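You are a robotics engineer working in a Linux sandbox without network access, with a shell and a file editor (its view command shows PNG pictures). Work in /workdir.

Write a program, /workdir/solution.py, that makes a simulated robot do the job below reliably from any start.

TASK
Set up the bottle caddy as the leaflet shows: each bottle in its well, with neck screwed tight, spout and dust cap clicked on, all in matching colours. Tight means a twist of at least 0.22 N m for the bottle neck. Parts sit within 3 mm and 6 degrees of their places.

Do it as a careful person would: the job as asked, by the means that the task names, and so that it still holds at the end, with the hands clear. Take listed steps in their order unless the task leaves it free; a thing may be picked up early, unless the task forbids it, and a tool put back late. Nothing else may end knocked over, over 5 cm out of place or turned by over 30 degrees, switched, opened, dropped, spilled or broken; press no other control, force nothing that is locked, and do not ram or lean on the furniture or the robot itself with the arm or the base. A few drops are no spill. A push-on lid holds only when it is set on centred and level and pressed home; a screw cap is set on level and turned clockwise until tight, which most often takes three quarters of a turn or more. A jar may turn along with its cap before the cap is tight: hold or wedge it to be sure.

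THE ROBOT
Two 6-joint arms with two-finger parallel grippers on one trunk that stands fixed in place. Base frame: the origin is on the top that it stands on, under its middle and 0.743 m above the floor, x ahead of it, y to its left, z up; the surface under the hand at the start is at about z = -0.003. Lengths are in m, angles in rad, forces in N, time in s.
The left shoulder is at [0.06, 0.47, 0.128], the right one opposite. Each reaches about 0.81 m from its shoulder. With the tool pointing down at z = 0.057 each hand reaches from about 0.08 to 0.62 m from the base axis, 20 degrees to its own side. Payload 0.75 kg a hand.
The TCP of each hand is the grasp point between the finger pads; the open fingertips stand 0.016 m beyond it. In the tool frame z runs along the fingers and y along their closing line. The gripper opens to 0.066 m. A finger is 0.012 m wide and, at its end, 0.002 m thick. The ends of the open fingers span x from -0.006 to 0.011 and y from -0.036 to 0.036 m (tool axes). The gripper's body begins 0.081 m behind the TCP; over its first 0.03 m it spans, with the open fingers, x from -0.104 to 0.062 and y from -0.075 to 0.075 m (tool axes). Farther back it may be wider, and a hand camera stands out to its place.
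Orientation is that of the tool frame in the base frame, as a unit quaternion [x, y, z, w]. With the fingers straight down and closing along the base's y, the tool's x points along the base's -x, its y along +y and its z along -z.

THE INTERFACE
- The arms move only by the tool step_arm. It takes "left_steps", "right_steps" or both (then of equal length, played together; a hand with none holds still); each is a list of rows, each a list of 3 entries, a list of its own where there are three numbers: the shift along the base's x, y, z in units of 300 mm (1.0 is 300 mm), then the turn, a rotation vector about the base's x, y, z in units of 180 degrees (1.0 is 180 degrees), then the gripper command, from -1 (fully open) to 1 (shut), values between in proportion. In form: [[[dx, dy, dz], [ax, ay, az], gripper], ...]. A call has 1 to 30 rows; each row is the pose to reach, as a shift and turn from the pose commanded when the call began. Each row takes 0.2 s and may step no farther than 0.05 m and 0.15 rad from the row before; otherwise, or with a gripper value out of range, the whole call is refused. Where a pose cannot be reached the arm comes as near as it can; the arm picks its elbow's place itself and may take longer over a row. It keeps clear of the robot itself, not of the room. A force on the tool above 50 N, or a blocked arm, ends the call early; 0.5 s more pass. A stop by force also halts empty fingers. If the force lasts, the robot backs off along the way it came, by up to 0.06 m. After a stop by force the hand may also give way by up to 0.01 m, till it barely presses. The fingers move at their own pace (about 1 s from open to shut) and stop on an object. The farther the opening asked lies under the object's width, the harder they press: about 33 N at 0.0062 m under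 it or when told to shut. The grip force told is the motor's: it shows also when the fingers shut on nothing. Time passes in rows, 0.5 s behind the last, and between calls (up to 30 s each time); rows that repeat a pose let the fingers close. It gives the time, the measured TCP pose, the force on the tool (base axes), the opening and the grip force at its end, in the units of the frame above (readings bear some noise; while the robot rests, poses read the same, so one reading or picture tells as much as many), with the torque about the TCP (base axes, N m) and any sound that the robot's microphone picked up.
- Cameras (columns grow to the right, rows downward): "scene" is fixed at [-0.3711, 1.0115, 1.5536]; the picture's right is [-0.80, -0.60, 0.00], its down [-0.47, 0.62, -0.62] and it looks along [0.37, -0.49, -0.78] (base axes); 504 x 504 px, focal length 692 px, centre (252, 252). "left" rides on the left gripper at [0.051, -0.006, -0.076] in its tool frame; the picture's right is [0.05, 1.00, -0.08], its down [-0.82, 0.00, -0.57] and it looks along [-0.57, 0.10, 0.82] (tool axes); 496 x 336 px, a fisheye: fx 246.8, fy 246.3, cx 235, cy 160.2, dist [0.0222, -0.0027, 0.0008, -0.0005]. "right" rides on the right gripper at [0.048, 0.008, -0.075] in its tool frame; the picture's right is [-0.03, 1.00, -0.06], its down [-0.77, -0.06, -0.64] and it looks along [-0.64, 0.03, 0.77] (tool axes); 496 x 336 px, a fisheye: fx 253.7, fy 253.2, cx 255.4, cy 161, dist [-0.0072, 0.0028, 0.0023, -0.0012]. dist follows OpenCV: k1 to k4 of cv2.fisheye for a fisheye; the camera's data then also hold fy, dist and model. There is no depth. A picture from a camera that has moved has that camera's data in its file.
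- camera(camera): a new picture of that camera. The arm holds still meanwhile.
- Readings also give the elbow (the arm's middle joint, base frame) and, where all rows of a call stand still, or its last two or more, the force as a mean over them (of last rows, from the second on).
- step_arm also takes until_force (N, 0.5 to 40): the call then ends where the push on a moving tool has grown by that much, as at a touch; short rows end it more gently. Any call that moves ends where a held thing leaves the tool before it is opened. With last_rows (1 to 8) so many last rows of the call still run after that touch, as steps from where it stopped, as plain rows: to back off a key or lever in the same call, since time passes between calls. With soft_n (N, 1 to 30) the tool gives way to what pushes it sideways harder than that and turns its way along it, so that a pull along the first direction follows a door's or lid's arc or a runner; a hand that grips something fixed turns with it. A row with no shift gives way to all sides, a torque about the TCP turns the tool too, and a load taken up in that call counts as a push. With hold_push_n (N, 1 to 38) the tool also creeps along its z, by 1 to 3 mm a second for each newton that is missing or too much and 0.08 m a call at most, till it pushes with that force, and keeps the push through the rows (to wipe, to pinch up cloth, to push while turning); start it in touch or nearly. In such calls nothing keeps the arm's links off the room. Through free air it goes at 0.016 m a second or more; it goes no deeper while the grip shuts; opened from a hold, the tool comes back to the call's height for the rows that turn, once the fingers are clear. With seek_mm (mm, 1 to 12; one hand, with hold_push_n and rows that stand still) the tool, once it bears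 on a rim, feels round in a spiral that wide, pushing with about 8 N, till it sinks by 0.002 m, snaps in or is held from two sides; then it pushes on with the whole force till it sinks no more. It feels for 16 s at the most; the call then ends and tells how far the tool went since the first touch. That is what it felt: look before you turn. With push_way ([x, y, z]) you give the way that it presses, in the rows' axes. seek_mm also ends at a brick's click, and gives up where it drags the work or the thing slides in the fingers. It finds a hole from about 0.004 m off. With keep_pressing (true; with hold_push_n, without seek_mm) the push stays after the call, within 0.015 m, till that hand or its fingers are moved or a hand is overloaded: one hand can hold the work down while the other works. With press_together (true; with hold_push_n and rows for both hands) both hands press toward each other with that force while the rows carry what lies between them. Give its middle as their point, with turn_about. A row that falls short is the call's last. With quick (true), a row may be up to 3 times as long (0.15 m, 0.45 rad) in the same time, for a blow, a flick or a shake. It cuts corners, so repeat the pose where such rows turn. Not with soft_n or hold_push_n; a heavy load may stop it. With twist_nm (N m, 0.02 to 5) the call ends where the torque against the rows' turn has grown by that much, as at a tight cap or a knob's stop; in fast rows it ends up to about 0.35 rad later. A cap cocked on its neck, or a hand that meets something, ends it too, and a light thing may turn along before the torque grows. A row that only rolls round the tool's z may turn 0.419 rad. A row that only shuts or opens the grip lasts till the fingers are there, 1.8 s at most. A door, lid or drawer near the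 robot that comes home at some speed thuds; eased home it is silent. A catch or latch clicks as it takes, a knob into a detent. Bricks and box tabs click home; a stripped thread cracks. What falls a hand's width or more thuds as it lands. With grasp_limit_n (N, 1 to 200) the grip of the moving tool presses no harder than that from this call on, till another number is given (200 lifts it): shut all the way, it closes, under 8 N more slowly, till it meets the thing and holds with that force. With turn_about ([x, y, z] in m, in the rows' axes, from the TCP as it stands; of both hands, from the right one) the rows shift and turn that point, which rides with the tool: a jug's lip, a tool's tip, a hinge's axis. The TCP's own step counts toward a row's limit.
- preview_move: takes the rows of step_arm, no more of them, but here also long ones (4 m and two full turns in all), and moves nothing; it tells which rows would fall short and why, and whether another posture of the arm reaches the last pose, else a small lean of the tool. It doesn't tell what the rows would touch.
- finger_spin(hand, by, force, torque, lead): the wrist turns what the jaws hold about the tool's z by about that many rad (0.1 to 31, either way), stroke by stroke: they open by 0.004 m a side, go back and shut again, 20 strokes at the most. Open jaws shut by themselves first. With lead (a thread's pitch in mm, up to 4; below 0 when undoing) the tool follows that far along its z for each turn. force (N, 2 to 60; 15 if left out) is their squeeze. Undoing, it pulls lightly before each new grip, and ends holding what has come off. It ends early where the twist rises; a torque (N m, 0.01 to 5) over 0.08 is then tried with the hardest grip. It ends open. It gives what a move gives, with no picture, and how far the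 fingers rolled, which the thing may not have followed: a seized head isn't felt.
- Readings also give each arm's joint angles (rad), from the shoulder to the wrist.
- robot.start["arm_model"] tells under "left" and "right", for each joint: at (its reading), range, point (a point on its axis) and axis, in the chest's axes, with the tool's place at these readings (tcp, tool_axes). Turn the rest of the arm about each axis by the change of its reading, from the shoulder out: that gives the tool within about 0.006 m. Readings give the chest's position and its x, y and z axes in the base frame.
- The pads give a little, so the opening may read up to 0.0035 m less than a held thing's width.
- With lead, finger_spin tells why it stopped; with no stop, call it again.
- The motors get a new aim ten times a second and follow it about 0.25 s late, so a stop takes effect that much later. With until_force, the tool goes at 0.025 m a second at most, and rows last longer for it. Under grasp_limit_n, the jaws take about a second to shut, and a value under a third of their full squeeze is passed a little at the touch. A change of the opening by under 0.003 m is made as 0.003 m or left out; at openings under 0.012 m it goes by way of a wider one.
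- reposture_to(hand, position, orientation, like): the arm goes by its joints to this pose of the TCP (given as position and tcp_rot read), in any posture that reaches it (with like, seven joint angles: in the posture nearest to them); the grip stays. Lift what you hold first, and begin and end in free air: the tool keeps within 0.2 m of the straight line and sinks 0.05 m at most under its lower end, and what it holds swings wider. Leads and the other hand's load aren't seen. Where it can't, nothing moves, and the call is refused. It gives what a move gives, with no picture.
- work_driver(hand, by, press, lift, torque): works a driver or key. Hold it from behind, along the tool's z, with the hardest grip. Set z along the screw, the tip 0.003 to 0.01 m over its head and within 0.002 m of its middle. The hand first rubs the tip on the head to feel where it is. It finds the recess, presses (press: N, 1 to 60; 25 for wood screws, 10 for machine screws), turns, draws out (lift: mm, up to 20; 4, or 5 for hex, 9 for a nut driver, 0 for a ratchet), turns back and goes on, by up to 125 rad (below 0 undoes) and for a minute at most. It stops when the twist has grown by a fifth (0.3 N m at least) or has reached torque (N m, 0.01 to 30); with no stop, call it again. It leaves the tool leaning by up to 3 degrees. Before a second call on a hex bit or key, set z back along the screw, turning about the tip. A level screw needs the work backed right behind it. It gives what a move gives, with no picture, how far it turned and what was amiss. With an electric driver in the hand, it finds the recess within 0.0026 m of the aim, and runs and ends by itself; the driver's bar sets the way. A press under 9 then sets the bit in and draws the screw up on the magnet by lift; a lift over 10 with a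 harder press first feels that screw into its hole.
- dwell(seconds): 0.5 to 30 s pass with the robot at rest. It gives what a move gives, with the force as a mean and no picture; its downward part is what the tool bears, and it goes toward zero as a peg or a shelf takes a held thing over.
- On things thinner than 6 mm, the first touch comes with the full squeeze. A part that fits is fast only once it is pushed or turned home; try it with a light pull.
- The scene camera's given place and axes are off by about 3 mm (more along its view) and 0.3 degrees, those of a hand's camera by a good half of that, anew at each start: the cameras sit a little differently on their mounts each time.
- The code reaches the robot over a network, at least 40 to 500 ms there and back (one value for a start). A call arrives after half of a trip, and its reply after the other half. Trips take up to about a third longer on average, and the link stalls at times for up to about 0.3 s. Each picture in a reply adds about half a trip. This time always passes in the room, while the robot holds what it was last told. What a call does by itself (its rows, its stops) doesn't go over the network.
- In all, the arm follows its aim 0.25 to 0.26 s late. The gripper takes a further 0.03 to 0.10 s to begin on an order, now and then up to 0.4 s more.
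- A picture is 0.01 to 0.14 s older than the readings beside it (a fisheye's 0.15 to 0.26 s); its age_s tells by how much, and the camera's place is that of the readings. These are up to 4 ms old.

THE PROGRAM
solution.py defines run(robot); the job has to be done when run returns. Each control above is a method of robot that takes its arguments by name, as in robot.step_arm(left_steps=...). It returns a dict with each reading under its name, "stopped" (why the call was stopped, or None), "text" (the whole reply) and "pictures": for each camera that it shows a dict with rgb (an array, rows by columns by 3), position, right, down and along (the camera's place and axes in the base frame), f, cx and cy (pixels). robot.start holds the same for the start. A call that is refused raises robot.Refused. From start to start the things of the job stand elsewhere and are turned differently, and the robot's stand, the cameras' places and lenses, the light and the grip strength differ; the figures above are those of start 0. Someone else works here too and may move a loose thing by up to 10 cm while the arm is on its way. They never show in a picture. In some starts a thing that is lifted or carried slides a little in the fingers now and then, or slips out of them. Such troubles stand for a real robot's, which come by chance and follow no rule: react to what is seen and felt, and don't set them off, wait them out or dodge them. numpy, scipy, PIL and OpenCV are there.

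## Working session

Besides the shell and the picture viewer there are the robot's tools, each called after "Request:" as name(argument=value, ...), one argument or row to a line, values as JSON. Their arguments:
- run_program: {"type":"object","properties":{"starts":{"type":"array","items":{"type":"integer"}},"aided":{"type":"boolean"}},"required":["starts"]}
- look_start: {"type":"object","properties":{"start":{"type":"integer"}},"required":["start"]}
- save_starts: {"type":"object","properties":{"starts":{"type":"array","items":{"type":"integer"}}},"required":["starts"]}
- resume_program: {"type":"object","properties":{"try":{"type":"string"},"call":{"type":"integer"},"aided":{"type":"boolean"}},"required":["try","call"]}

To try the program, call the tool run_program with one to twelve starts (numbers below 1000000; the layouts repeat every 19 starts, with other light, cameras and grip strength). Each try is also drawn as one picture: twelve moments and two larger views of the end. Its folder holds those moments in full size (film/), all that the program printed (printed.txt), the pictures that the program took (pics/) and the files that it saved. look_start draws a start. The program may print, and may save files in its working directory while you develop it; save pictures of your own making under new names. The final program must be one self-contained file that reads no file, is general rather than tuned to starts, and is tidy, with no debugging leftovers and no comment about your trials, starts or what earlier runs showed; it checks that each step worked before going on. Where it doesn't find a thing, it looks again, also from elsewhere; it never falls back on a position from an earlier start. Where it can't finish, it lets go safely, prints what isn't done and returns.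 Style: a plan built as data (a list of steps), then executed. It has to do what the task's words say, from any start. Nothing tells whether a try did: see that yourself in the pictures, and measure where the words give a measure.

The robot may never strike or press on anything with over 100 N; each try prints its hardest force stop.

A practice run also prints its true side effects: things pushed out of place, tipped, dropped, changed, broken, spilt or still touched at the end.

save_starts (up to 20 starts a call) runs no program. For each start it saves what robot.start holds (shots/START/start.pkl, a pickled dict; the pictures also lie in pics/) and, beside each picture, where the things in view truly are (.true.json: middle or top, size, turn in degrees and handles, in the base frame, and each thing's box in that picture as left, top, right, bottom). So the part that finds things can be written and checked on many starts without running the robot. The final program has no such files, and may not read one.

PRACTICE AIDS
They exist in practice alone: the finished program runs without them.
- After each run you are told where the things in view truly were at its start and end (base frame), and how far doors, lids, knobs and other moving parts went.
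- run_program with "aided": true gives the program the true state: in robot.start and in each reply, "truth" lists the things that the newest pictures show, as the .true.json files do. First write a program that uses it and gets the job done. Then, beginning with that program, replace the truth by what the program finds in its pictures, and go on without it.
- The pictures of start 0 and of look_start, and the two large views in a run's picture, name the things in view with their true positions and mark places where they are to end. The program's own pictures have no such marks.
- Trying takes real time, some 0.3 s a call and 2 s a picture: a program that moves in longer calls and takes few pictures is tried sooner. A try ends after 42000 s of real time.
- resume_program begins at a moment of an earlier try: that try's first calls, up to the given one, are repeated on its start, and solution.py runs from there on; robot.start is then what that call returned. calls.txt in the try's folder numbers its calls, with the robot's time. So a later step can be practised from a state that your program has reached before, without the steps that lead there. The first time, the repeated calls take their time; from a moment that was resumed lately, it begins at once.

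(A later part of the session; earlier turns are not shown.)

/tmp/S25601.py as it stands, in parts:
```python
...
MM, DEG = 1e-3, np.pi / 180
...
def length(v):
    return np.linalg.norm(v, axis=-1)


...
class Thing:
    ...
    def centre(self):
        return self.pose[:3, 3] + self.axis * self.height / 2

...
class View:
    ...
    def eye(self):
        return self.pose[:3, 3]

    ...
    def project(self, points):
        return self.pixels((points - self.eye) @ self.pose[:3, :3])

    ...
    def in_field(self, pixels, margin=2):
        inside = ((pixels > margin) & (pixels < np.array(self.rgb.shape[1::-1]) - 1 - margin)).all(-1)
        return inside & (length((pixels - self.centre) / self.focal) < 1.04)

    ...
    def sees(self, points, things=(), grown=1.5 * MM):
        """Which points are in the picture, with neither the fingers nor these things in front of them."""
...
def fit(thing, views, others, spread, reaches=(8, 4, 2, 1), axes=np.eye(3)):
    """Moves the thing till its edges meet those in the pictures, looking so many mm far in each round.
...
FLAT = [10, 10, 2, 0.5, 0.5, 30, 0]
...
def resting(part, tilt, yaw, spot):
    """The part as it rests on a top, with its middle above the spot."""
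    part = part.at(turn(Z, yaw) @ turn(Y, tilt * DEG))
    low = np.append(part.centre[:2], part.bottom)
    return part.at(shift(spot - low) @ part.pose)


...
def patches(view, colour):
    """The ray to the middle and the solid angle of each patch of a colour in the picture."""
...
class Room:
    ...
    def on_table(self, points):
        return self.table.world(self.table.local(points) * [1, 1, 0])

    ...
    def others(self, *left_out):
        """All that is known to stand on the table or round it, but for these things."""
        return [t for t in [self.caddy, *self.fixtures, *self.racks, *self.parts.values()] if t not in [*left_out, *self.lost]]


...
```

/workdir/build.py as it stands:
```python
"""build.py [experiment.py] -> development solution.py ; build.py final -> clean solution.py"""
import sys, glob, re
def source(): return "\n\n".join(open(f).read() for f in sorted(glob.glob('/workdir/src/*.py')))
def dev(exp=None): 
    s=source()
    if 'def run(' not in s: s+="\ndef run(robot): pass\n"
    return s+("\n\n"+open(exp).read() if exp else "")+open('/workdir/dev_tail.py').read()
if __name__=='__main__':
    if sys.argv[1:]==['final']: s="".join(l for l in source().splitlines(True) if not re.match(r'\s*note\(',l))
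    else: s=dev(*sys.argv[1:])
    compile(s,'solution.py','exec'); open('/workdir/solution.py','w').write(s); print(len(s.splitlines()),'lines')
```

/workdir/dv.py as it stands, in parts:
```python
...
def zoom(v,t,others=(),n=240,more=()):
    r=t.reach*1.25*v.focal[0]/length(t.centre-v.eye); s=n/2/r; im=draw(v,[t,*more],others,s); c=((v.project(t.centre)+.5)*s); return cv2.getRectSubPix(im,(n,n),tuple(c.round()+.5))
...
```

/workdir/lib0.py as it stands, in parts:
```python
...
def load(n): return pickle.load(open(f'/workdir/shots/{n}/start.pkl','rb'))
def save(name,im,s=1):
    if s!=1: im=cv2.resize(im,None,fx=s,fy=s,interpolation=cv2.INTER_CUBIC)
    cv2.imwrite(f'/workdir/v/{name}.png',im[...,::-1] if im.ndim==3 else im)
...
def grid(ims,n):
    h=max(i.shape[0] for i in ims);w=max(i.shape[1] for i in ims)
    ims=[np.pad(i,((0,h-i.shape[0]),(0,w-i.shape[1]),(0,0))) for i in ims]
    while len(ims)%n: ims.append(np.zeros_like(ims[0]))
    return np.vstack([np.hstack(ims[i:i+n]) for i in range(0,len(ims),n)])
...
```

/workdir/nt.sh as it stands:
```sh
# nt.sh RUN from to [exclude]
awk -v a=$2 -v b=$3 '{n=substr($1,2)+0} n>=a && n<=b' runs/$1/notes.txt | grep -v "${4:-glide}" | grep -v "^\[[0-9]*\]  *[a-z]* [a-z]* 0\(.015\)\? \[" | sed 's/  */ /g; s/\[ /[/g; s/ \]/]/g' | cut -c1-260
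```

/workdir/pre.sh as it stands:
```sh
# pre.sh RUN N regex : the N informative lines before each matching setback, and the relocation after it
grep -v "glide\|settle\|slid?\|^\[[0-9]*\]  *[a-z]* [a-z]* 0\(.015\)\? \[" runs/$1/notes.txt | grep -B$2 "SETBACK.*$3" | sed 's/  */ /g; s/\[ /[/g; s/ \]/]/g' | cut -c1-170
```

```bash
cd /workdir && cat src/15_shapes.py
```

```text
# ---------------------------------------------------------------- shapes
# A shape is a set of convex pieces, in mm at the nominal size. A piece runs between two level sections;
# a section is a rounded rectangle: x, y, z of its middle, the straight half sides a, b and the radius r.

COMPASS = heading(np.arange(24) * 15 * DEG)
FINE_COMPASS, MID_COMPASS = heading((np.arange(73) + [[0], [0.5]]) * 5 * DEG)


def section(z, r=0, a=0, b=0, x=0, y=0):
    return [x, y, z, a, b, r]


def lathe(*profile, x=0):
    """The pieces of a round thing, from pairs of height and radius."""
    return [[section(*low, x=x), section(*high, x=x)] for low, high in zip(profile, profile[1:]) if high[0] > low[0]]


def block(a, b, low, high, r=0, x=0, y=0):
    return [[section(z, r, a - r, b - r, x, y) for z in (low, high)]]


def breadth(sections, ways):
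    """How far each section stands out along each level direction."""
    return sections[..., :2] @ ways[:, :2].T + sections[..., 3:5] @ np.abs(ways[:, :2]).T + sections[..., 5:]


def rim(sections, ways):
    """The point of each section that stands out farthest along its direction."""
    return sections[..., :3] + sections[..., 3:] * np.sign(ways) + sections[..., 5:] * ways


def spaced(corners, step):
    """Evenly spaced points along a line through the corners, each with the line's direction."""
    run = np.append(0, np.cumsum(length(np.diff(corners, axis=0))))
    count = max(1, round(run[-1] / step))
    marks = (np.arange(count)[:, None] + [0.5, 0.4, 0.6]) * run[-1] / count
    points = np.stack([np.interp(marks, run, column) for column in np.transpose(corners)], -1)
    return np.hstack([points[:, 0], unit(points[:, 2] - points[:, 1])])


def entry(planes, eye, rays, grown=0.0):
    """How far each ray runs till it enters each convex piece; infinite where it misses."""
    height, rate = planes[..., :3] @ eye + planes[..., 3] - grown, planes[..., :3] @ rays.T + 1e-12
    reach = -height[..., None] / rate
    near, far = np.where(rate < 0, reach, 0).max(1), np.where(rate > 0, reach, np.inf).min(1)
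    return np.where(near < far, near, np.inf)


class Shape:
    """Coloured and plain pieces, and the creases that show besides their outlines."""

    def __init__(self, coloured=(), plain=(), creases=(), step=3.0):
        self.pieces, self.step = np.array([*coloured, *plain], float) * MM, step * MM
        self.folds = np.reshape(creases, (-1, 6)) * MM
        self.coloured = np.arange(len(self.pieces)) < len(coloured)
        low, high = self.pieces[:, 0], self.pieces[:, 1]
        flare = (breadth(high, COMPASS) - breadth(low, COMPASS)) / (high - low)[:, 2:3]
        walls = np.dstack([COMPASS - flare[..., None] * Z, flare * low[:, 2:3] - breadth(low, COMPASS)])
        ends = [[[0, 0, -1, bottom], [0, 0, 1, -top]] for bottom, top in self.pieces[:, :, 2]]
        self.planes = np.hstack([walls / length(walls[..., :3])[..., None], ends])
        sections = np.unique(self.pieces.reshape(-1, 6), axis=0)
        rings = [spaced(rim(ring, MID_COMPASS), self.step) for ring in [*sections, *self.folds]]
        self.rings, self.creases = np.vstack(rings), sum(len(ring) for ring in rings[len(sections):])
        self.slant = 1 / np.hypot(1, np.abs(flare).max(1))
        self.points = np.vstack([rim(ring, MID_COMPASS[4::9]) for ring in sections])
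        self.height, self.radius = sections[:, 2].max(), breadth(sections, COMPASS).max()

    def distance(self, points):
        low, high, z = self.pieces[:, 0], self.pieces[:, 1], points[:, 2:]
        level = low + (high - low) * np.clip((z - low[:, 2]) / (high - low)[:, 2], 0, 1)[..., None]
        out = np.abs(points[:, None, :2] - level[..., :2]) - level[..., 3:5]
        aside = (length(out.clip(0)) + out.max(-1).clip(None, 0) - level[..., 5]) * self.slant
        over = np.maximum(low[:, 2] - z, z - high[:, 2])
        return (np.hypot(aside.clip(0), over.clip(0)) + np.maximum(aside, over).clip(None, 0)).min(1)

    def edges(self, eye):
        """Points and directions on all lines that may be edges as seen from the eye; the creases come last."""
        low, high = self.pieces[:, 0], self.pieces[:, 1]
        level = low + (high - low) * (eye[2] - low[:, 2:3]) / (high - low)[:, 2:3]
        piece, k = np.nonzero(np.diff(breadth(level, FINE_COMPASS) > FINE_COMPASS @ eye))
        return np.vstack([spaced(ends, self.step) for ends in rim(self.pieces[piece], MID_COMPASS[k, None])] + [self.rings])


WELLS, RING, WELL_FLOOR, WELL_RIM = -150 + 78 * np.arange(4), 155.6, 18.2, 42.3  # along the caddy, and heights
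BEHIND_LABEL = 1  # the labels on their fronts make the wells lie this far behind the middle of their outlines
PEGS = (-79.5, -26.5, 26.5, 79.5)
LABELS = [piece for side in (-23.85, 23.85)
          for piece in block(0.1, 21.15, 9, 79.7, x=side) + block(21.15, 0.1, 9, 79.7, y=side)]
SHAPES = {
    "bottle": Shape(LABELS, block(23.85, 23.85, 0, 86.8) + [[section(86.8, 0, 23.85, 23.85), section(93, 0, 19.5, 19.5)]]
                    + lathe((93, 18.9), (106.4, 18.9)), [section(106.4, 17.65)], 4),
    "neck": Shape(lathe((0, 23.6), (16.2, 23.65), (16.2, 22.75), (23, 18.5), (30, 13.3), (36, 11.8), (46.5, 11.2)), [],
                  [section(46.5, 8.35), section(16.2, 22.95)]),
    "spout": Shape(lathe((0, 7.1), (1, 7.95), (11.6, 7.95), (11.6, 11.8), (22.2, 11.8), (24, 8)),
                   lathe((24, 4.95), (38, 4.8), (53.6, 3.15)), [section(22.2, 11.8), section(53.6, 2.3)], 2),
    "cap": Shape(lathe((0, 8.3), (30.5, 7.45), (33.8, 6.25)), [], [section(33.8, 6.25), section(0, 8.3), section(0, 5.7)], 2),
    "jigger": Shape(lathe((0, 17.9), (34, 7.4), (86, 20.8)), [], [section(86, 20.4)]),
    "caddy": Shape([], block(195, 44.5, 2.2, 16.2, 9) + [[section(16.2, 9, 186, 35.5), section(WELL_FLOOR, 7.5, 186, 35.5)]]
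                   + [block(33, 33, WELL_FLOOR, WELL_RIM, x=x)[0] for x in WELLS] + lathe((WELL_FLOOR, 22.6), (29, 22.6), x=RING),
                   [section(WELL_RIM, 0, 33, 33, x) for x in WELLS] + [section(29, r, x=RING) for r in (19.1, 22.6)], 6),
    **{kind: Shape([], block(104, 24.6, 0, 13.5, 6) + [lathe((13.5, r), (top, r), x=x)[0] for x in PEGS],
                   [section(top, 0.7 * r, x=x) for x in PEGS] + [section(13.5, 6, 98, 18.6)], 7)
       for kind, r, top in (("peg rack", 2.6, 28), ("socket rack", 12.3, 21))},
}

# In mm: how high each part's foot ends over the caddy's floor, how deep it then sits in or on what takes it, how
# much higher it rests till it is fastened, and how far off centre it may be let go. Then how often one grip can set
# it on without its working loose.
Seat = namedtuple("Seat", "height depth loose play tries")
SEATS = {"bottle": Seat(0, 24.3, 0, 6, 10), "neck": Seat(95, 11.4, 5, 3, 4), "spout": Seat(129.2, 12, 1.4, 6, 4),
         "cap": Seat(153, 29.8, 1.4, 6, 1), "jigger": Seat(0, 11, 0, 6, 10)}


def stacked(*kinds):
    """These parts, fitted together, as one shape."""
    pieces = np.vstack([SHAPES[kind].pieces / MM + section(SEATS[kind].height) for kind in kinds])
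    coloured = np.concatenate([SHAPES[kind].coloured for kind in kinds])
    return Shape(pieces[coloured], pieces[~coloured], SHAPES[kinds[-1]].folds / MM + section(SEATS[kinds[-1]].height))


def squashed(shape, share):
    """A round, coloured shape, pressed oval along y by this share of its width."""
    oval = np.diag([1, 1, 1, 1, 1, 1 - share]) + 0.85 * share * np.outer(np.eye(6)[5], np.eye(6)[3])
    return Shape(shape.pieces / MM @ oval, [], shape.folds / MM @ oval, 2)


BASES = {"neck": SHAPES["bottle"], "spout": stacked("bottle", "neck"), "cap": stacked("bottle", "neck", "spout")}


class Thing:
    """A shape at a pose. A part has its foot at the origin and its axis along z."""

    def __init__(self, kind, colour, place, size=1.0, shape=None):
        self.kind, self.colour, self.pose, self.size, self.shape = kind, colour, place, size, shape or SHAPES[kind]

    def __str__(self):
        return f"{self.colour} {self.kind}"

    def at(self, place):
        return Thing(self.kind, self.colour, place, self.size, self.shape)

    def local(self, points):
        return carry(inverse(self.pose), points) / self.size

    def world(self, points):
        return carry(self.pose, points * self.size)

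    @property
    def height(self):
        return self.shape.height * self.size

    @property
    def axis(self):
        return self.pose[:3, 2]

    @property
    def centre(self):
        return self.pose[:3, 3] + self.axis * self.height / 2

    @property
    def reach(self):
        return np.hypot(self.shape.radius * self.size, self.height / 2)

    @property
    def bottom(self):
        return self.world(self.shape.rings[:, :3])[:, 2].min()

    def spheres(self):
        """Spheres (x, y, z, radius) that roughly fill a part."""
        radius = min(self.shape.radius, self.shape.height / 2)
        heights = np.linspace(0.7 * radius, self.shape.height - radius, 4)
        return np.column_stack([self.world(np.outer(heights, Z)), np.full(4, radius * self.size)])

    def entry(self, eye, rays, grown=0.0):
        return entry(self.shape.planes, self.local(eye), rays @ self.pose[:3, :3], grown) * self.size

    def lies_under(self, point):
        return self.entry(point, -Z[None]).min() < np.inf


def clearances(points, radii, things, far=0.04):
    """The least gap between each set of spheres and each thing; big spheres keep a margin of their own."""
    count, radii = points.shape[-2], np.broadcast_to(1.15 * radii, points.shape[:-1]).ravel()
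    flat, gaps = points.reshape(-1, 3), np.full((len(things), len(radii) // count), far)
    least, most = np.ascontiguousarray([flat.T - radii - far, flat.T + radii + far])
    for thing, own in zip(things, gaps):
        corners = thing.world(thing.shape.points)
        near = np.flatnonzero(least[2] < corners[:, 2].max())
        for k in (1, 0):
            near = near[(least[k, near] < corners[:, k].max()) & (most[k, near] > corners[:, k].min())]
        if len(near):
            np.minimum.at(own, near // count, thing.shape.distance(thing.local(flat[near])) * thing.size - radii[near])
    return gaps.T.reshape(points.shape[:-2] + (len(things),))


def clearance(points, radii, things, far=0.04):
    return clearances(points, radii, things, far).min(-1)
```

```bash
cd /workdir && sh pre.sh 035_start100 12 "" | cut -c1-230 | head -40; echo; sh pre.sh 035_start106 10 "" | head -70
```

```text
[70] clear red cap 4.605 8.24
[70] STEP clear yellow cap 
[70] clear yellow cap 24.33 8.635
[75] refit yellow cap 1 0.89 [-0.3 0.5 0.5] [-0.3 -0.1 -0.2] #0
[77] refit yellow cap 2 0.87 [-0.2 0. -0.7] [-0.4 -0.1 -0.1] #1
[77] open end yellow cap 0.5
[79] refit yellow cap 2 0.84 [0.1 -0.3 0.7] [-0.4 -0.1 0.3] #2
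[80] lower -0.161 [-0.1 -0.3 -0.1] [1.3 -1.7 2.8]
[81] took yellow cap 13.4 14.6 1.2 0 [0.4 -0.7 -1.]
[83] hold yellow cap 0.82 [-0.2 0.1 -0.2] [0. 0.1 -0.1] #3
[83] choice yellow cap [7.5, 24.7, 36.1] left -90
[84] robot: step_arm ['heard: thud', 'stopped in row 9 (left hand): the held thing left the tool; the commanded pose is now the measured one']
[85] SETBACK clear yellow cap the left arm did not get there: stopped in row 9 (left hand): the held thing left the tool; the commanded pose is now the measured one 
--
[1101] push [0.4 0.2 -2.2] [-0.4 -0.6 10.6]
[1102] push [0.4 0.2 -2.2] [1.5 -0.9 13.4]
[1103] push [0.2 0.3 -2.2] [3. -2.9 18.7]
[1104] push [-0. 0.5 -2.2] [1.5 -0.3 18.7]
[1105] push [-0. 0.6 -2.3] [-0.9 1.4 21.4]
[1106] push [0.1 0.4 -1.9] [-2.3 4.6 22.6]
[1107] robot: step_arm ['heard: snap']
[1107] push [0.5 0.2 -2.9] [-3.2 6. 25.2]
[1111] clicked ([('bottle', [339, 148, 66], 0), ('neck', [339, 148, 128], 0), ('spout', [339, 148, 164], 0), ('cap', [339, 148, 178], 0)], array([344.4, 151.7, 178.1]))
[1111] STEP insert orange cap checkpoint 1111
[1111] choice orange cap [6.1, inf] left 68
[1115] refit orange cap 1 0.15 [-1.9 -8.3 1.] [-0.1 -0.5 -7.5] #254
[1115] SETBACK insert orange cap the orange cap is not where it should be 
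--
[1160] lower 4.019 [-0.5 -1.5 8.2] [-0.4 -1.6 2.4]
[1161] lower 0.01876 [-0.5 -1.6 3.9] [0.4 -0.9 2.9]
[1162] lower -3.864 [-0.6 -1.1 0.1] [-0.8 -1.3 2.8]
[1163] hold red cap 0.61 [0.2 -0.1 -0.3] [0. -0. 0.] #269
[1164] in 8.409 [-0.5 -1.7 9.6] 0.8284 ([('bottle', [332, -1, 66], 0), ('neck', [332, -2, 128], 0), ('spout', [332, -2, 164], 0), ('cap', [331, -3, 188], 2)], array([337.
[1165] lower 2.146 [-0.4 -1.6 6.1] [-0.1 -0.6 4.]
[1166] lower -1.854 [-0.5 -1.5 2.] [-0.6 -0.7 2.7]
[1167] lower -3.872 [-0.4 -1.9 1.1] [0.3 -1. 3.4]
[1168] lower -5.872 [-0.3 -1.9 1.2] [0.2 -1. 5.1]
[1169] lower -7.872 [-0.1 -2.1 1.3] [-0.7 0.3 6.6]
[1170] hold red cap 0.69 [0.1 -0.1 -3.7] [0.1 -7.4 0.1] #270
[1171] in -1.6 [-5.3 -3.4 2.6] 6.708 ([('bottle', [331, -2, 66], 1), ('neck', [331, -3, 128], 1), ('spout', [331, -3, 164], 1), ('cap', [331, -3, 179], 2)], array([335. ,

[266] lower -0.9626 [0.1 0.1 4.3] [1.6 -4.1 3.6]
[267] lower -4.963 [0.2 -0.3 2.2] [2.3 -4.4 5.7]
[268] lower -7.114 [0.1 -0.3 1.5] [2.7 -5.1 11.5]
[269] eased -6.314 [0.1 -0.3 1.8] [-0.5 3.5 6.1]
[270] swung? 0.2335 0.3838 0.5361
[270] hold yellow bottle 0.23 [0.1 -0. -0.1] [0.1 0.3 -0.1] #53
[271] in -3 [0.7 -0.2 -1.4] 0.3666 ([('bottle', [300, -98, 67], 0)], array([296. , -95.6, 67.8]))
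[273] released 0.4225 1.321 [-0.8 1.7 -0.9]
[275] pushed? 0 0
[276] seated 0.54 [-0.5 -0.3 -1.2] 0.877 #55 ([('bottle', [300, -98, 67], 0)], array([296. , -95.6, 67.8]))
[276] SETBACK insert yellow bottle the yellow bottle is not seen on its seat 
--
[591] below 0.75 [-0.5 0.2 0.3] #127
[592] seated 0.72 [-0.7 0. 0.1] 1.347 #128 ([('bottle', [309, -23, 67], 0), ('neck', [309, -23, 130], 0)], array([305.2, -20.3, 131.2]))
[592] STEP insert yellow neck checkpoint 592
[592] choice yellow neck [inf, 1.5] right -7
[596] refit yellow neck 1 0.68 [0.3 0. 0.3] [0. 0. 0.8] #129
[601] refit yellow neck 2 0.68 [0.2 0. 0.1] [-0. -0. 1.2] #130
[604] refit yellow neck 2 0.71 [-0. 0.1 0.4] [-0. -0. 0.6] #131
[605] lower -0.3909 [-0.7 -0.7 -0.1] [1.1 0.3 3.6]
[606] took yellow neck 44.8 46.01 12.4 0.1157 [-1.5 -1.7 0.1]
[607] robot: step_arm ['stopped in row 7 (right hand): the held thing left the tool; the commanded pose is now the measured one']
[608] SETBACK insert yellow neck the right arm did not get there: stopped in row 7 (right hand): the held thing left the tool; the commanded pose is now the measured one 
--
[701] inch 2.254 0.4533 45.4
[704] released 0.6363 0.2569 [-1.6 -3.7 -3.]
[706] caddy 0.71 [-0.4 0.2 0.] -7.391
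[706] below 0.74 [-0.9 -0.2 0.] #153
[707] seated 0.7 [-0.7 0.2 -0.1] 1.228 #154 ([('bottle', [299, -98, 67], 0), ('neck', [299, -98, 130], 0)], array([295. , -95.5, 131.2]))
[707] STEP insert green spout checkpoint 707
[707] choice green spout [inf, 9.6, inf, 8.3] right -90
[711] refit green spout 1 0.81 [1.3 0.1 -2.1] [-0.1 0.7 0.7] #155
[713] refit green spout 2 0.43 [0.2 -0. -0.8] [-0.1 0.6 -0.1] #156
[718] refit green spout 2 0 [-0.2 0.4 -0.] [-0. 0. 0.8] #157
[718] SETBACK insert green spout the green spout is not where it should be 
--
[1403] push [0.6 0.6 -1.8] [4.1 6.7 3.5]
[1404] push [0.9 0.3 -4.1] [3.4 5. 5.]
[1405] push [0.5 -0.5 -4.1] [4.8 7.5 8.8]
[1406] push [0. -0.4 -4.1] [1.9 1.5 7.6]
[1407] push [0.3 -0.6 -4.1] [2.5 3.3 12.4]
[1408] robot: step_arm ['heard: snap']
[1408] push [0. -0.6 -5.1] [-2.1 -3.9 10.3]
[1412] clicked ([('bottle', [300, -98, 67], 0), ('neck', [300, -98, 130], 0), ('spout', [300, -98, 167], 0)], array([294.7, -95.9, 183.3]))
[1412] STEP insert copper jigger checkpoint 1412
[1412] choice copper jigger [inf, 605957845065529.8, inf, 7387.0] right -135
[1412] SETBACK insert copper jigger there is no room to handle the copper jigger 
--
[1506] drift [-0.9 2.2 0.] [-0.4 2. 12.2]
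[1507] drift [-0.4 2. 0.] [-0.3 1.9 12.2]
[1508] lower 5.701 [-0.3 -0.5 8.2] [-1.8 -2.1 6.6]
[1509] lower 1.701 [1.7 -0.2 5.1] [0.1 -0.9 7.7]
[1510] eased 2.501 [2. -1.5 4.5] [-0.4 -1.5 3.1]
[1511] swung? 0.2227 0.5704 0.6022
[1511] hold copper jigger 0.57 [-5.2 0.5 -3.2] [-0.2 -14. 0.1] #342
[1512] in -3 [-0.5 10.5 8.4] 13.97 ([('jigger', [290, -168, 66], 4)], array([286.8, -161. , 65.1]))
[1514] hold copper jigger 0.57 [0.1 0.1 -0.7] [-0.1 0.5 0.1] #343
[1514] refit walnut caddy 1 0.59 [0.6 1.1 -0.2] [0. -0. -0.2] #344
[1514] SETBACK insert copper jigger the copper jigger has swung in the fingers 
```

```bash
cd /workdir && grep "jigger" runs/035_start106/notes.txt | sed 's/  */ /g' | cut -c1-190 | head -60; sh nt.sh 035_start106 1490 1512 | cut -c1-150
```

```text
[70] copper jigger 0.015 [0.3197 0.1037 0.0545] 7 0.02969
[70] copper jigger 0 [ 0.4183 -0.1529 0.0424] 7 0.02224
[70] copper jigger 0 [0.321 0.0899 0.0408] 7 0.05739
[70] copper jigger 0 [ 0.2973 -0.138 0.0393] 7 0.02531
[70] found copper jigger 0.05739 [0.321 0.0899 0.0408] [ 0.0001 -0.0013 1. ]
[70] copper jigger 0.015 [0.321 0.106 0.057] 7 0.02859
[70] copper jigger 0 [ 0.4138 -0.1634 0.0406] 7 0.005984
[70] copper jigger 0 [0.321 0.0894 0.0385] 7 0.0559
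[70] copper jigger 0 [ 0.2968 -0.1376 0.0402] 7 0.0248
[70] found copper jigger 0.0559 [0.321 0.0894 0.0385] [-0.0006 -0.0008 1. ]
[70] copper jigger 0.015 [0.321 0.106 0.057] 7 0.02859
[70] copper jigger 0.015 [ 0.303 -0.1515 0.0561] 7 0.03953
[70] copper jigger 0.015 [0.3101 0.0448 0.0545] 7 0.02187
[70] copper jigger 0.015 [ 0.351 -0.0312 0.0564] 7 0.05044
[70] copper jigger 0 [ 0.4138 -0.1634 0.0406] 7 0.005984
[70] copper jigger 0 [0.321 0.0894 0.0385] 7 0.0559
[70] copper jigger 0 [ 0.2968 -0.1376 0.0402] 7 0.0248
[70] copper jigger 0 [ 0.0342 -0.1004 0.0353] 7 0.0456
[70] copper jigger 0 [0.3247 0.1716 0.0414] 7 0.03096
[70] copper jigger 0 [0.2826 0.316 0.0418] 7 0.008328
[70] copper jigger 0 [0.3075 0.0371 0.0412] 0 0
[70] copper jigger 0 [0.4111 0.1391 0.0383] 7 0
[70] copper jigger 0 [ 0.2873 -0.0246 0.0408] 0 0
[70] found copper jigger 0.0559 [0.321 0.0894 0.0385] [-0.0006 -0.0008 1. ]
[70] copper jigger 0.015 [0.321 0.106 0.057] 7 0.02859
[70] copper jigger 0.015 [ 0.303 -0.1515 0.0561] 7 0.03953
[70] copper jigger 0.015 [0.3101 0.0448 0.0545] 7 0.02187
[70] copper jigger 0 [ 0.4138 -0.1634 0.0406] 7 0.005984
[70] copper jigger 0 [0.321 0.0894 0.0385] 7 0.0559
[70] copper jigger 0 [ 0.2968 -0.1376 0.0402] 7 0.0248
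[70] copper jigger 0 [ 0.0342 -0.1004 0.0353] 7 0.0456
[70] copper jigger 0 [0.3247 0.1716 0.0414] 7 0.03096
[70] copper jigger 0 [0.2826 0.316 0.0418] 7 0.008328
[70] copper jigger 0.015 [0.3271 0.1527 0.0059] 7 0
[70] copper jigger 0.015 [ 0.2959 -0.1355 0.028 ] 7 0.1163
[70] copper jigger 0.015 [0.352 0.0706 0.0304] 7 0.2114
[70] copper jigger 0 [ 0.4225 -0.1578 0.0181] 0 0
[70] copper jigger 0 [0.2798 0.3248 0.0137] 7 0.006791
[70] copper jigger 0 [0.2142 0.3969 0.0169] 7 0.1063
[70] copper jigger 0 [ 0.0571 -0.3436 0.0141] 4 0.3973
[70] copper jigger 0 [ 0.3296 -0.0961 0.0178] 0 0
[70] copper jigger 0 [ 0.3126 -0.1623 0.0181] 7 0.1926
[70] copper jigger 0.015 [0.316 0.1007 0.055 ] 7 0.03461
[70] copper jigger 0.015 [ 0.3023 -0.1504 0.0556] 7 0.03276
[70] copper jigger 0.015 [0.3098 0.0434 0.0574] 7 0.03026
[70] copper jigger 0 [ 0.4172 -0.1567 0.0418] 7 0.007406
[70] copper jigger 0 [0.3254 0.0905 0.0372] 7 0.08312
[70] copper jigger 0 [ 0.2987 -0.1303 0.0398] 7 0.03198
[70] copper jigger 0 [ 0.0229 -0.1073 0.0399] 7 0
[70] copper jigger 0 [0.3278 0.1674 0.0413] 7 0.02004
[70] copper jigger 0 [0.2718 0.3068 0.0406] 7 0.008764
[70] found copper jigger 0.3973 [ 0.0571 -0.3436 0.0141] [-0.0582 -0.9983 -0.0024]
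[70] STEP clear copper jigger 
[1412] STEP insert copper jigger checkpoint 1412
[1412] choice copper jigger [inf, 605957845065529.8, inf, 7387.0] right -135
[1412] SETBACK insert copper jigger there is no room to handle the copper jigger 
[1418] copper jigger 0 [ 0.0574 -0.318 0.0382] 3 0.6943
[1418] relocate copper jigger [0.22, 0.01, 0.69] [ 0.0571 -0.3436 0.0141] [ 0.0574 -0.318 0.0382] [-0.0061 0.0036 1. ] ['#315', '#316', '#317']
[1418] STEP insert copper jigger checkpoint 1418
[1418] choice copper jigger [inf, 5.3] right -45
[1490] settle 2 [-1.3 -0.6 -0.3]
[1491] slid? 0.5661 0.5705 0.5803
[1491] hold copper jigger 0.57 [-0.2 -0. 0.4] [0.2 -0. -0.2] #338
[1491] refit walnut caddy 1 0.63 [0.2 -0.2 -0.2] [0. -0. -0.] #339
[1495] settle 2 [0.4 0.4 0.8]
[1496] hold copper jigger 0.6 [-0.3 -0. 0.4] [0.1 -0.3 -0.1] #340
[1496] refit walnut caddy 1 0.61 [-0.7 0.3 -0.1] [0. 0. -0.1] #341
[1500] settle 2 [0.2 1.9 1.7]
[1501] drift [-0.2 -1.9 0.] [-0.4 -1. 16.4]
[1502] lower 13.7 [1.1 0.8 14.1] [0.3 -1.2 2.5]
[1503] drift [1.2 0.7 0.] [1.6 0.8 14.2]
[1504] drift [1.6 0.8 0.] [-1.1 0.2 12.6]
[1505] lower 9.701 [-0.4 1.6 12.4] [0.4 -0.2 5.9]
[1506] drift [-0.9 2.2 0.] [-0.4 2. 12.2]
[1507] drift [-0.4 2. 0.] [-0.3 1.9 12.2]
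[1508] lower 5.701 [-0.3 -0.5 8.2] [-1.8 -2.1 6.6]
[1509] lower 1.701 [1.7 -0.2 5.1] [0.1 -0.9 7.7]
[1510] eased 2.501 [2. -1.5 4.5] [-0.4 -1.5 3.1]
[1511] slid? 0.2227 0.1704 0.6022
[1511] swung? 0.2227 0.5704 0.6022
[1511] hold copper jigger 0.57 [-5.2 0.5 -3.2] [-0.2 -14. 0.1] #342
[1512] in -3 [-0.5 10.5 8.4] 13.97 ([('jigger', [290, -168, 66], 4)], array([286.8, -161. , 65.1]))
```

```bash
cd /workdir && cat dv.py | head -80; cat src/30_view.py; ls exp | tr '\n' ' '
```

```text
import sys, importlib
sys.path.insert(0,'/workdir')
import build, os
open(f'/tmp/S{os.getpid()}.py','w').write(build.dev(os.environ.get('EXP')))
sys.path.insert(0,'/tmp'); S=importlib.import_module(f'S{os.getpid()}'); S.ECHO=True
sys.modules['S']=S
for _v in list(vars(S).values()):
    if isinstance(_v,type) and _v.__module__==S.__name__: _v.__module__='S'
from lib0 import load, save, truth0, rd, grid, plot, pickle, json
globals().update({k:v for k,v in vars(S).items() if not k.startswith('__')})
def readlog(run):
    start,L=pickle.load(open(f'/workdir/runs/{run}/log.pkl','rb')); return start,L
class Done(BaseException): pass
class Replay:
    class Refused(Exception): pass
    def __init__(s,run,upto=10**9): s.run=run; s.start,s.L=readlog(run); s.i=0; s.upto=upto; s.files=picfiles(run,s.L)
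    def __getattr__(s,name):
        if name.startswith('__'): raise AttributeError(name)
        def call(**kw):
            if s.i>=min(len(s.L),s.upto): raise Done()
            n,k,o,t=s.L[s.i]; s.i+=1; S.LOG.append(s.L[s.i-1])
            if n!=name or set(k)!=set(kw) or k.get('camera')!=kw.get('camera'): print('DIVERGED',s.i,n,name); raise Done()
            if isinstance(o,str): raise s.Refused(o)
            return {**o,'pictures':{c:{**p,'rgb':rd(s.files[s.i])} for c,p in o['pictures'].items()}}
        return call

import glob,types
def picfiles(run,L):
    F=sorted([f for f in glob.glob(f'/workdir/runs/{run}/pics/*.png') if not f.split('/')[-1].startswith('000_')],key=lambda f:int(f.split('/')[-1].split('_')[0]))
    return dict(zip([i+1 for i,l in enumerate(L) if l[0]=='camera'],F))
def allviews(run,ncal=20):
    start,L=readlog(run); F=picfiles(run,L); link=Link(types.SimpleNamespace(start=start)); arms=[Arm(link,'left'),Arm(link,'right')]; V=[]
    for i,(n,k,o,t) in enumerate(L):
        if isinstance(o,str): continue
        if 'left_position' in o: link.reading=o
        if n=='camera' and k['camera']!='scene' and i+1 in F:
            a=arms[k['camera']=='right']; v=View(a,{**o['pictures'][a.side],'rgb':rd(F[i+1])}); v.i=i+1; v.read=link.reading; v.truth=o.get('truth'); V.append(v)
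    P=calibrate(arms,V[:ncal])
    for v in V: v.place()
    return link,arms,V,P
def ortho(v,T,xr,zr,ppm=5,g=10):
    "rectify onto plane x-z of T, mm"
    x,z=np.meshgrid(np.arange(xr[0],xr[1],1/ppm),np.arange(zr[1],zr[0],-1/ppm))
    im=cv2.remap(v.rgb,v.project(carry(T,np.stack([x,0*x,z],-1).reshape(-1,3)*MM)).reshape(x.shape+(2,)).astype('f4'),None,cv2.INTER_CUBIC); im=(255*(im/255)**.75).astype('u1')
    for a in range(-500,500,g):
        for b in range(-500,500,g): cv2.circle(im,(round((a-xr[0])*ppm),round((zr[1]-b)*ppm)),1,(255,0,255) if a==0 or b==0 else (0,0,255),-1)
        if a%(2*g)==0: cv2.putText(im,str(a),(round((a-xr[0])*ppm)-8,12),0,.38,(0,0,255)); cv2.putText(im,str(a),(0,round((zr[1]-a)*ppm)+4),0,.38,(0,0,255))
    return im
class Fake:
    "kinematic stand-in"
    class Refused(Exception): pass
    def __init__(s,n): s.start=load(n); s.r=dict(s.start); l=Link(s); s.a={k:Arm(l,k) for k in('left','right')}; l.reading=s.r; s.rows=0
    def step_arm(s,**kw):
        for k,a in s.a.items():
            if k+'_steps' in kw:
                m,w,g=kw[k+'_steps'][-1]; s.rows+=len(kw[k+'_steps']); T=a.read_pose(); T=pose(turn(w,np.pi)[:3,:3]@T[:3,:3],T[:3,3]+np.array(m)*.3)
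                s.r[k+'_position']=T[:3,3]; s.r[k+'_tcp_rot']=Rotation.from_matrix(T[:3,:3]).as_quat(); s.r[k+'_joint angles']=np.insert(a.joints_for(T)*[-a.sign,1,1,-a.sign,1,-a.sign],2,0)
        return {**s.r,'stopped':None}
    def camera(s,camera): return {'pictures':s.start['pictures']}
def cached(run,n=32):
    f=f'/tmp/c_{run}.pkl'
    if not os.path.exists(f):
        S.ECHO=False; pickle.dump(allviews(run,n),open(f,'wb')); S.ECHO=True
    return pickle.load(open(f,'rb'))
def truths(V):
    out=[]
    for v in V:
        for t in (v.truth or []):
            if not any(o['name']==t['name'] and length(np.subtract(o['centre'],t['centre']))<.01 for o in out): out.append(t)
    return out
def draw(v,things,others=(),s=1,im=None):
    im=cv2.resize((255*(v.rgb/255)**.8).astype('u1'),None,fx=s,fy=s,interpolation=cv2.INTER_CUBIC) if im is None else im
    for t in things:
        e=outline(t,v,[o for o in others if o is not t])
        for p,c in zip(e.pixels,e.coloured): cv2.circle(im,tuple(((p+.5)*s).astype(int).tolist()),int(s>2),(0,0,255) if c else (255,0,255),-1)
    return im
def zoom(v,t,others=(),n=240,more=()):
    r=t.reach*1.25*v.focal[0]/length(t.centre-v.eye); s=n/2/r; im=draw(v,[t,*more],others,s); c=((v.project(t.centre)+.5)*s); return cv2.getRectSubPix(im,(n,n),tuple(c.round()+.5))
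def topdraw(pic,things):
    im=pic.clip(0,255).astype('u1').copy()
# ---------------------------------------------------------------- pictures

def wedge(*levels):
    """The planes round some rectangles, each given as z, least and most x, least and most y in mm."""
    corners = [[x, y, z] for z, *sides in levels for x in sides[:2] for y in sides[2:]]
    return np.resize(np.unique(ConvexHull(np.multiply(corners, MM)).equations.round(6), axis=0), (12, 4))


FINGER = np.array([wedge((16, -2, 9, 0, 2), (-30, -20, 21, 3, 21), (-62, -32, 32, 5, 33)),
                   wedge((-46, -24, 27, 20, 52), (-85, -24, 27, 5, 52)),
                   wedge((-77, -45, 20, -40, 80), (-105, -120, 20, -40, 80))])


def camera_pose(picture):
    axes = np.column_stack([picture["right"], picture["down"], picture["along"]])
    return pose(Rotation.from_matrix(axes).as_matrix(), picture["position"])


class View:
    """A hand camera's picture, with the arm's state when it was taken."""

    def __init__(self, arm, picture):
        self.arm, self.rgb, self.width = arm, picture["rgb"], arm.width
        self.focal = np.array([picture["f"], picture["fy"]])
        self.centre = np.array([picture["cx"], picture["cy"]]) - 0.5
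        self.lens = np.append(np.array(picture["dist"])[::-1], 1)
        self.reading = arm.joints_for(shift(arm.footing) @ camera_pose(picture) @ inverse(arm.told_mount))
        self.patches, self.load, self.hold = {}, arm.load, arm.hold
        self.place()

    def place(self):
        self.tool = self.arm.tool(self.reading + self.arm.offset)
        self.pose = self.tool @ self.arm.mount

    @property
    def eye(self):
        return self.pose[:3, 3]

    def pixels(self, local):
        """Where points given in the camera's frame show."""
        radius = length(local[..., :2]) + 1e-12
        angle = np.arctan2(radius, local[..., 2])
        bent = angle * np.polyval(self.lens, np.minimum(angle, 1.3) ** 2)
        return local[..., :2] * (bent / radius)[..., None] * self.focal + self.centre

    def project(self, points):
        return self.pixels((points - self.eye) @ self.pose[:3, :3])

    def bearings(self, pixels):
        """Unit rays through pixels, in the camera's frame."""
        flat = (pixels - self.centre) / self.focal
        angle = bent = length(flat) + 1e-12
        for _ in range(4):
            angle = bent / np.polyval(self.lens, np.minimum(angle, 1.3) ** 2)
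        return np.concatenate([flat * (np.sin(angle) / bent)[..., None], np.cos(angle)[..., None]], -1)

    def rays(self, pixels):
        return self.bearings(pixels) @ self.pose[:3, :3].T

    def in_field(self, pixels, margin=2):
        inside = ((pixels > margin) & (pixels < np.array(self.rgb.shape[1::-1]) - 1 - margin)).all(-1)
        return inside & (length((pixels - self.centre) / self.focal) < 1.04)

    def to_fingers(self, rays, grown=0.5 * MM):
        """How far each ray runs till it meets the camera's own gripper."""
        eye, rays = self.arm.mount[:3, 3], rays @ self.tool[:3, :3]
        return np.min([entry(FINGER, eye * mirror - Y * self.width / 2, rays * mirror, grown).min(0)
                       for mirror in ([1, 1, 1], [1, -1, 1])], 0)

    def sees(self, points, things=(), grown=1.5 * MM):
        """Which points are in the picture, with neither the fingers nor these things in front of them."""
        rays, distance = unit(points - self.eye), length(points - self.eye)
        seen = self.in_field(self.project(points))
        seen[seen] = self.to_fingers(rays[seen]) > distance[seen]
        for thing in things:
            thing = thing.at(self.tool @ self.hold) if thing is self.load else thing
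            near = seen & (length(np.cross(rays, thing.centre - self.eye)) < thing.reach)
            if near.any():
                seen[near] = thing.entry(self.eye, rays[near], grown).min(0) > distance[near]
        return seen

    def clear_mask(self):
        rows, columns = np.indices(self.rgb.shape[:2])[:, 2::4, 2::4]
        pixels = np.column_stack([columns.ravel(), rows.ravel()])
        clear = self.in_field(pixels, 0) & np.isinf(self.to_fingers(self.rays(pixels), 2 * MM))
        return np.kron(clear.reshape(rows.shape), np.ones((4, 4), np.uint8))

    def colours(self, pixels):
        """The white-balanced colours at any pixels, whole or not."""
        flat = np.resize(pixels.astype(np.float32), (pixels.size // 2048 + 1, 1024, 2))
        found = cv2.remap(self.rgb, flat, None, cv2.INTER_LINEAR, borderMode=cv2.BORDER_REPLICATE)
        return found.reshape(-1, 3)[:pixels.size // 2].reshape(pixels.shape[:-1] + (3,)) * self.arm.balance
a1.py a10.py a11.py a12.py a13.py a2.py a3.py a4.py a5.py a6.py a7.py a8.py a9.py ba.py base.py bias.py bias2.py cad.py capdata.py clk.py common.py creep.py design.py det.py dry.py e1.py e10.py e11.py e2.py e3.py e4.py e4b.py e5.py e6.py e7.py e8.py e9.py fol.py fz.py hd.py hdata.py hfit.py hfit2.py hfit3.py hshow.py ins.py ins2.py jumps.py lg.py lu.py lying.py mem.py pc.py pl.py res.py res2.py seatre.py shp.py shw.py sm.py sn.py t1.py tr.py where.py why.py 
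```

```bash
cd /workdir && sed -n 80,140p dv.py; cat exp/det.py; cat det.sh; cat dev_tail.py | head -70
```

```text
    im=pic.clip(0,255).astype('u1').copy()
    for t in things:
        for p in t.world(t.shape.rings[:,:3]): cv2.circle(im,tuple(((p-GRID[0,0])[:2]/CELL).round().astype(int).tolist()),0,(0,0,255))
    return im.transpose(1,0,2)[::-1,::-1]
def state(run,n=None):
    F=sorted(glob.glob(f'/workdir/runs/{run}/state_*.pkl'),key=lambda f:int(f.split('_')[-1][:-4]))
    return restore(open(F[0] if n is None else f'/workdir/runs/{run}/state_{n}.pkl','rb').read())
def viewsof(run,h,lo=0,hi=10**9):
    start,L=readlog(run); F=picfiles(run,L); V={}; h.link.reading=start
    for i,(n,k,o,t) in enumerate(L):
        if isinstance(o,str): continue
        if 'left_position' in o: h.link.reading=o
        if n=='camera' and k['camera']!='scene' and i+1 in F and lo<=i+1<=hi:
            a=h.arms[k['camera']=='right']; v=View(a,{**o['pictures'][a.side],'rgb':rd(F[i+1])}); v.read=h.link.reading; v.truth=o.get('truth'); v.qr=a.read_joints(); V[i+1]=v
    return V
def snaps(run,ids,n=5):
    s=pickle.load(open(f'/workdir/runs/{run}/snaps.pkl','rb')); return [cv2.imdecode(s[i],1) for i in ids if i<len(s)]
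def pics(run,ids,s=.6):
    start,L=readlog(run); F=picfiles(run,L); out=[]
    for i in ids:
        if i in F:
            im=cv2.resize((255*(rd(F[i])/255)**.8).astype('u1'),None,fx=s,fy=s,interpolation=cv2.INTER_AREA); cv2.putText(im,f"{i} {L[i-1][1]['camera'][0]}",(2,14),0,.5,(0,255,255)); out.append(im)
    return out
def crop(run,ids,r=80,s=1.3):
    st,L=readlog(run); F=picfiles(run,L); out=[]
    for i in ids:
        if i in F:
            im=cv2.resize(rd(F[i])[160-r:160+r,245-r:245+r],None,fx=s,fy=s,interpolation=cv2.INTER_CUBIC); cv2.putText(im,str(i),(2,14),0,.5,(0,255,255)); out.append(im)
    return out
def surveyed(run):
    "first 32 views of a run, calibrated"
    f=f'/tmp/s_{run}.pkl'
    if not os.path.exists(f):
        start,L=readlog(run); F=picfiles(run,L); link=Link(types.SimpleNamespace(start=start)); arms=[Arm(link,'left'),Arm(link,'right')]; V=[]
        for i,(n,k,o,t) in enumerate(L):
            if isinstance(o,str): continue
            if 'left_position' in o: link.reading=o
            if n=='camera' and i+1 in F:
                a=arms[k['camera']=='right']; v=View(a,{**o['pictures'][a.side],'rgb':rd(F[i+1])}); v.i=i+1; v.truth=o.get('truth'); V.append(v)
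                if len(V)==32: break
        e=S.ECHO; S.ECHO=False; P=CALIBRATE(arms,V); S.ECHO=e; link.robot=None; pickle.dump((arms,V,P),open(f,'wb'))
    return pickle.load(open(f,'rb'))
CALIBRATE=calibrate
from dv import *
S.ECHO=False
for run in sys.argv[1:]:
    n=int(run.split('start')[-1])
    arms,V,P=surveyed(run); S.calibrate=lambda *a:P; t=time.time(); S.NOTES.clear(); R=Room(arms,V); pickle.dump((arms,V,R),open(f'/tmp/r{n}.pkl','wb')); T=truths(V)
    open(f'/tmp/det{n}.txt','w').write('\n'.join(S.NOTES))
    sc={' '.join(x.split()[2:4]):x.split()[4][1:4] for x in S.NOTES if 'found' in x}; bad=[]
    if T:
        E={p:min((p.centre-t['centre'] for t in T if t['name'].endswith(p.kind)),key=length) for p in R.loose()}; m=np.median(list(E.values()),0)
        bad=[f"{p} {sc[str(p)]} {((e-m)/MM).round()}" for p,e in E.items() if length(e-m)>11*MM and not(p.kind=='cap' and len(T)==16 and length(e)>.03)]
    print(n,round(time.time()-t),'s',round(R.caddy.size,3),'leaf',[x.split()[2:] for x in S.NOTES if 'leaflet' in x][0],' '.join(sc.values()),[x.split()[3][1:4] for x in S.NOTES if 'rack' in x][3::4],[str(p) for p in R.lost],bad,flush=True)
(./py exp/det.py 029_start20 029_start21 029_start22 029_start24 007_start{0,1,2,3,4} > /tmp/o1 2>&1 &  ./py exp/det.py 029_start26 029_start27 029_start29 029_start30 007_start{5,6,7,8,9} > /tmp/o2 2>&1; wait); cat /tmp/o1 /tmp/o2


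# ---- development only
import pickle, time, traceback
np.set_printoptions(precision=4, suppress=True, linewidth=200)
LOG, NOTES = [], []
def note(*a):
    NOTES.append(f"[{len(LOG)}] " + " ".join(f"{x:.4g}" if isinstance(x, float) else str(x) for x in a))
    if ECHO: print(NOTES[-1])
ECHO = DRY = False
SNAPS = []
def snap(t, v, others, n=256):
    r = min(t.reach * 1.3 * v.focal[0] / length(t.centre - v.eye), 168); s = n / 2 / r; c = v.project(t.centre)
    if r == 168: c = np.array([np.clip(c[0], 168, 328), 168]) if t.kind != "caddy" else np.array([250, 168])
    im = cv2.warpAffine((255 * (v.rgb / 255) ** .8).astype("u1"), np.array([[s, 0, n / 2 - s * c[0]], [0, s, n / 2 - s * c[1]]]), (n, n), flags=cv2.INTER_CUBIC)
    e = outline(t, v, others)
    for p, k in zip(e.pixels, e.coloured): cv2.circle(im, tuple((((p - c) * s + n / 2) * 8).round().astype(int).tolist()), 5, (0, 0, 255) if k else (255, 0, 255), -1, cv2.LINE_AA, 3)
    cv2.putText(im, f"{len(SNAPS)} [{len(LOG)}] {t.kind}", (2, 12), 0, .42, (0, 255, 255)); SNAPS.append(cv2.imencode(".jpg", im, [1, 92])[1]); return f"#{len(SNAPS) - 1}"
def checkpoint(h):
    if DRY: return
    robot, h.link.robot = h.link.robot, None
    class P(pickle.Pickler):
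        def persistent_id(s, o):
            if isinstance(o, type) and globals().get(o.__name__) is o and o.__module__ == Link.__module__: return o.__name__
            if isinstance(o, np.ndarray) and o.dtype == np.uint8 and o.ndim == 3: return cv2.imencode(".jpg", o, [1, 95])[1].tobytes()
            if isinstance(o, Shape): return next((("shape", k) for k, v in SHAPES.items() if v is o), None)
    with open(f"state_{len(LOG)}.pkl", "wb") as f: P(f).dump(h)
    h.link.robot = robot; h.overview = None; return f"checkpoint {len(LOG)}"
def restore(data, robot=None):
    import io
    class U(pickle.Unpickler):
        def persistent_load(s, p): return globals()[p] if isinstance(p, str) else SHAPES[p[1]] if isinstance(p, tuple) else cv2.imdecode(np.frombuffer(p, "u1"), 1)
    h = U(io.BytesIO(data)).load()
    if not hasattr(h.room, "guards"):
        h.room.guards = [fixture("guard", ARM_GUARD, shift(a.shoulder * [1, 1, 0])) for a in h.arms]; h.room.blanks = []
    if not hasattr(h.link, "clicked"):
        h.link.clicked, h.link.workpiece, h.room.setbacks, h.room.misses = set(getattr(h.room, "fastened", [])), None, Counter(), Counter()
    for a in h.arms: a.span = getattr(a, "span", 0.0)
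    if robot: h.link.robot = robot; h.link.reading = robot.start if "left_position" in robot.start else h.link.reading
    return h
def truly(h, part):
    if "truth" not in h.link.reading: return ""
    c = (part.at(h.busy.pose @ h.busy.hold) if h.busy.load is part else part).centre; h.look(h.busy)
    return [(t["name"].split()[-1], (np.array(t["centre"]) * 1e3).round().astype(int).tolist(), t["tilt"]) for t in h.link.reading["truth"] if length(np.array(t["centre"])[:2] - c[:2]) < 0.03], (c / MM).round(1)
def extra(o):
    return [l for l in o["text"].split("\n") if not l.startswith(("left_", "right_", "chest", "clock", "taken")) and "allow a turn" not in l]
class Recorder:
    def __init__(s, robot):
        s.robot, s.start, s.Refused = robot, robot.start, robot.Refused
    def __getattr__(s, name):
        def call(**kw):
            try: o = getattr(s.robot, name)(**kw)
            except s.Refused as e:
                LOG.append((name, kw, str(e), time.time())); raise
            LOG.append((name, kw, {**o, "pictures": {c: {k: v for k, v in p.items() if k != "rgb"} for c, p in o["pictures"].items()}}, time.time()))
            e = [l for l in extra(o) if "so far" not in l]
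            if e: note("   robot:", name, e)
            return o
        return call
_run = globals().get("experiment") or run
def run(robot):
    t = time.time(); c = time.process_time()
    try: _run(Recorder(robot))
    except Exception:
        note(traceback.format_exc()); print(traceback.format_exc()[-600:])
    finally:
        note("real", time.time() - t, "cpu", time.process_time() - c)
        pickle.dump((robot.start, LOG), open("log.pkl", "wb")); pickle.dump(SNAPS, open("snaps.pkl", "wb")); open("notes.txt", "w").write("\n".join(NOTES) + "\n")
```

```bash
cd /workdir && ./py exp/det.py 035_start106 && cat > exp/t1.py <<'E'
from dv import *
arms,V,R=pickle.load(open('/tmp/r106.pkl','rb'))
j=R.parts['jigger','copper']; others=R.others(j)
t=resting(j,0,0,R.on_table(np.array([0.0574,-0.318,0])))
ims=[]
for v in V:
    if v.in_field(v.project(t.centre[None]),-20)[0]:
        s=v.sees(t.centre[None],others,0)[0]
        rays,ang=patches(v,'copper'); d=(t.centre[2]-v.eye[2])/rays[:,2].clip(None,-.01); P=v.eye+rays*d[:,None]
        k=length(P-t.centre)<.06
        print(v.i,s,round(length(v.eye-t.centre),2),((P-t.centre)[k][:,:2]/MM).round().tolist(),(ang*d**2/0.0023)[k].round(2), round(fit(t,[v],others,FLAT)[1],2))
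        z=zoom(v,t,others); cv2.putText(z,str(v.i),(2,14),0,.5,(0,255,255)); ims.append(z)
save('a',grid(ims,5))
E
./py exp/t1.py
```

```text
106 51 s 0.973 leaf ['15', '14', '409.7'] .75 .67 .74 .77 .39 .85 .87 .84 .81 .86 .77 .82 .84 .93 .95 .89 .89 ['.39', '.46'] [] ['copper jigger .39 [ -0. -26. -27.]']
11 True 0.52 [[4.0, 17.0], [4.0, 17.0], [3.0, 18.0]] [0.75 0.71 0.63] 0.9
22 False 0.62 [] [] 0.61
32 True 0.65 [[-21.0, -31.0], [-22.0, -34.0], [-22.0, -36.0]] [1.44 1.29 1.09] 0.86
39 False 0.53 [] [] 0.76
41 False 0.49 [] [] 0.0
43 True 0.42 [[-9.0, -0.0], [-9.0, -0.0], [-10.0, -1.0]] [1.25 1.2  1.14] 0.9
45 True 0.42 [[-1.0, -10.0], [-1.0, -10.0], [-1.0, -10.0]] [1.22 1.15 1.03] 0.86
54 False 0.35 [[13.0, 23.0], [13.0, 23.0], [14.0, 22.0]] [0.05 0.05 0.05] 0.76
56 False 0.43 [] [] 0.0
64 False 0.54 [] [] 0.0
```

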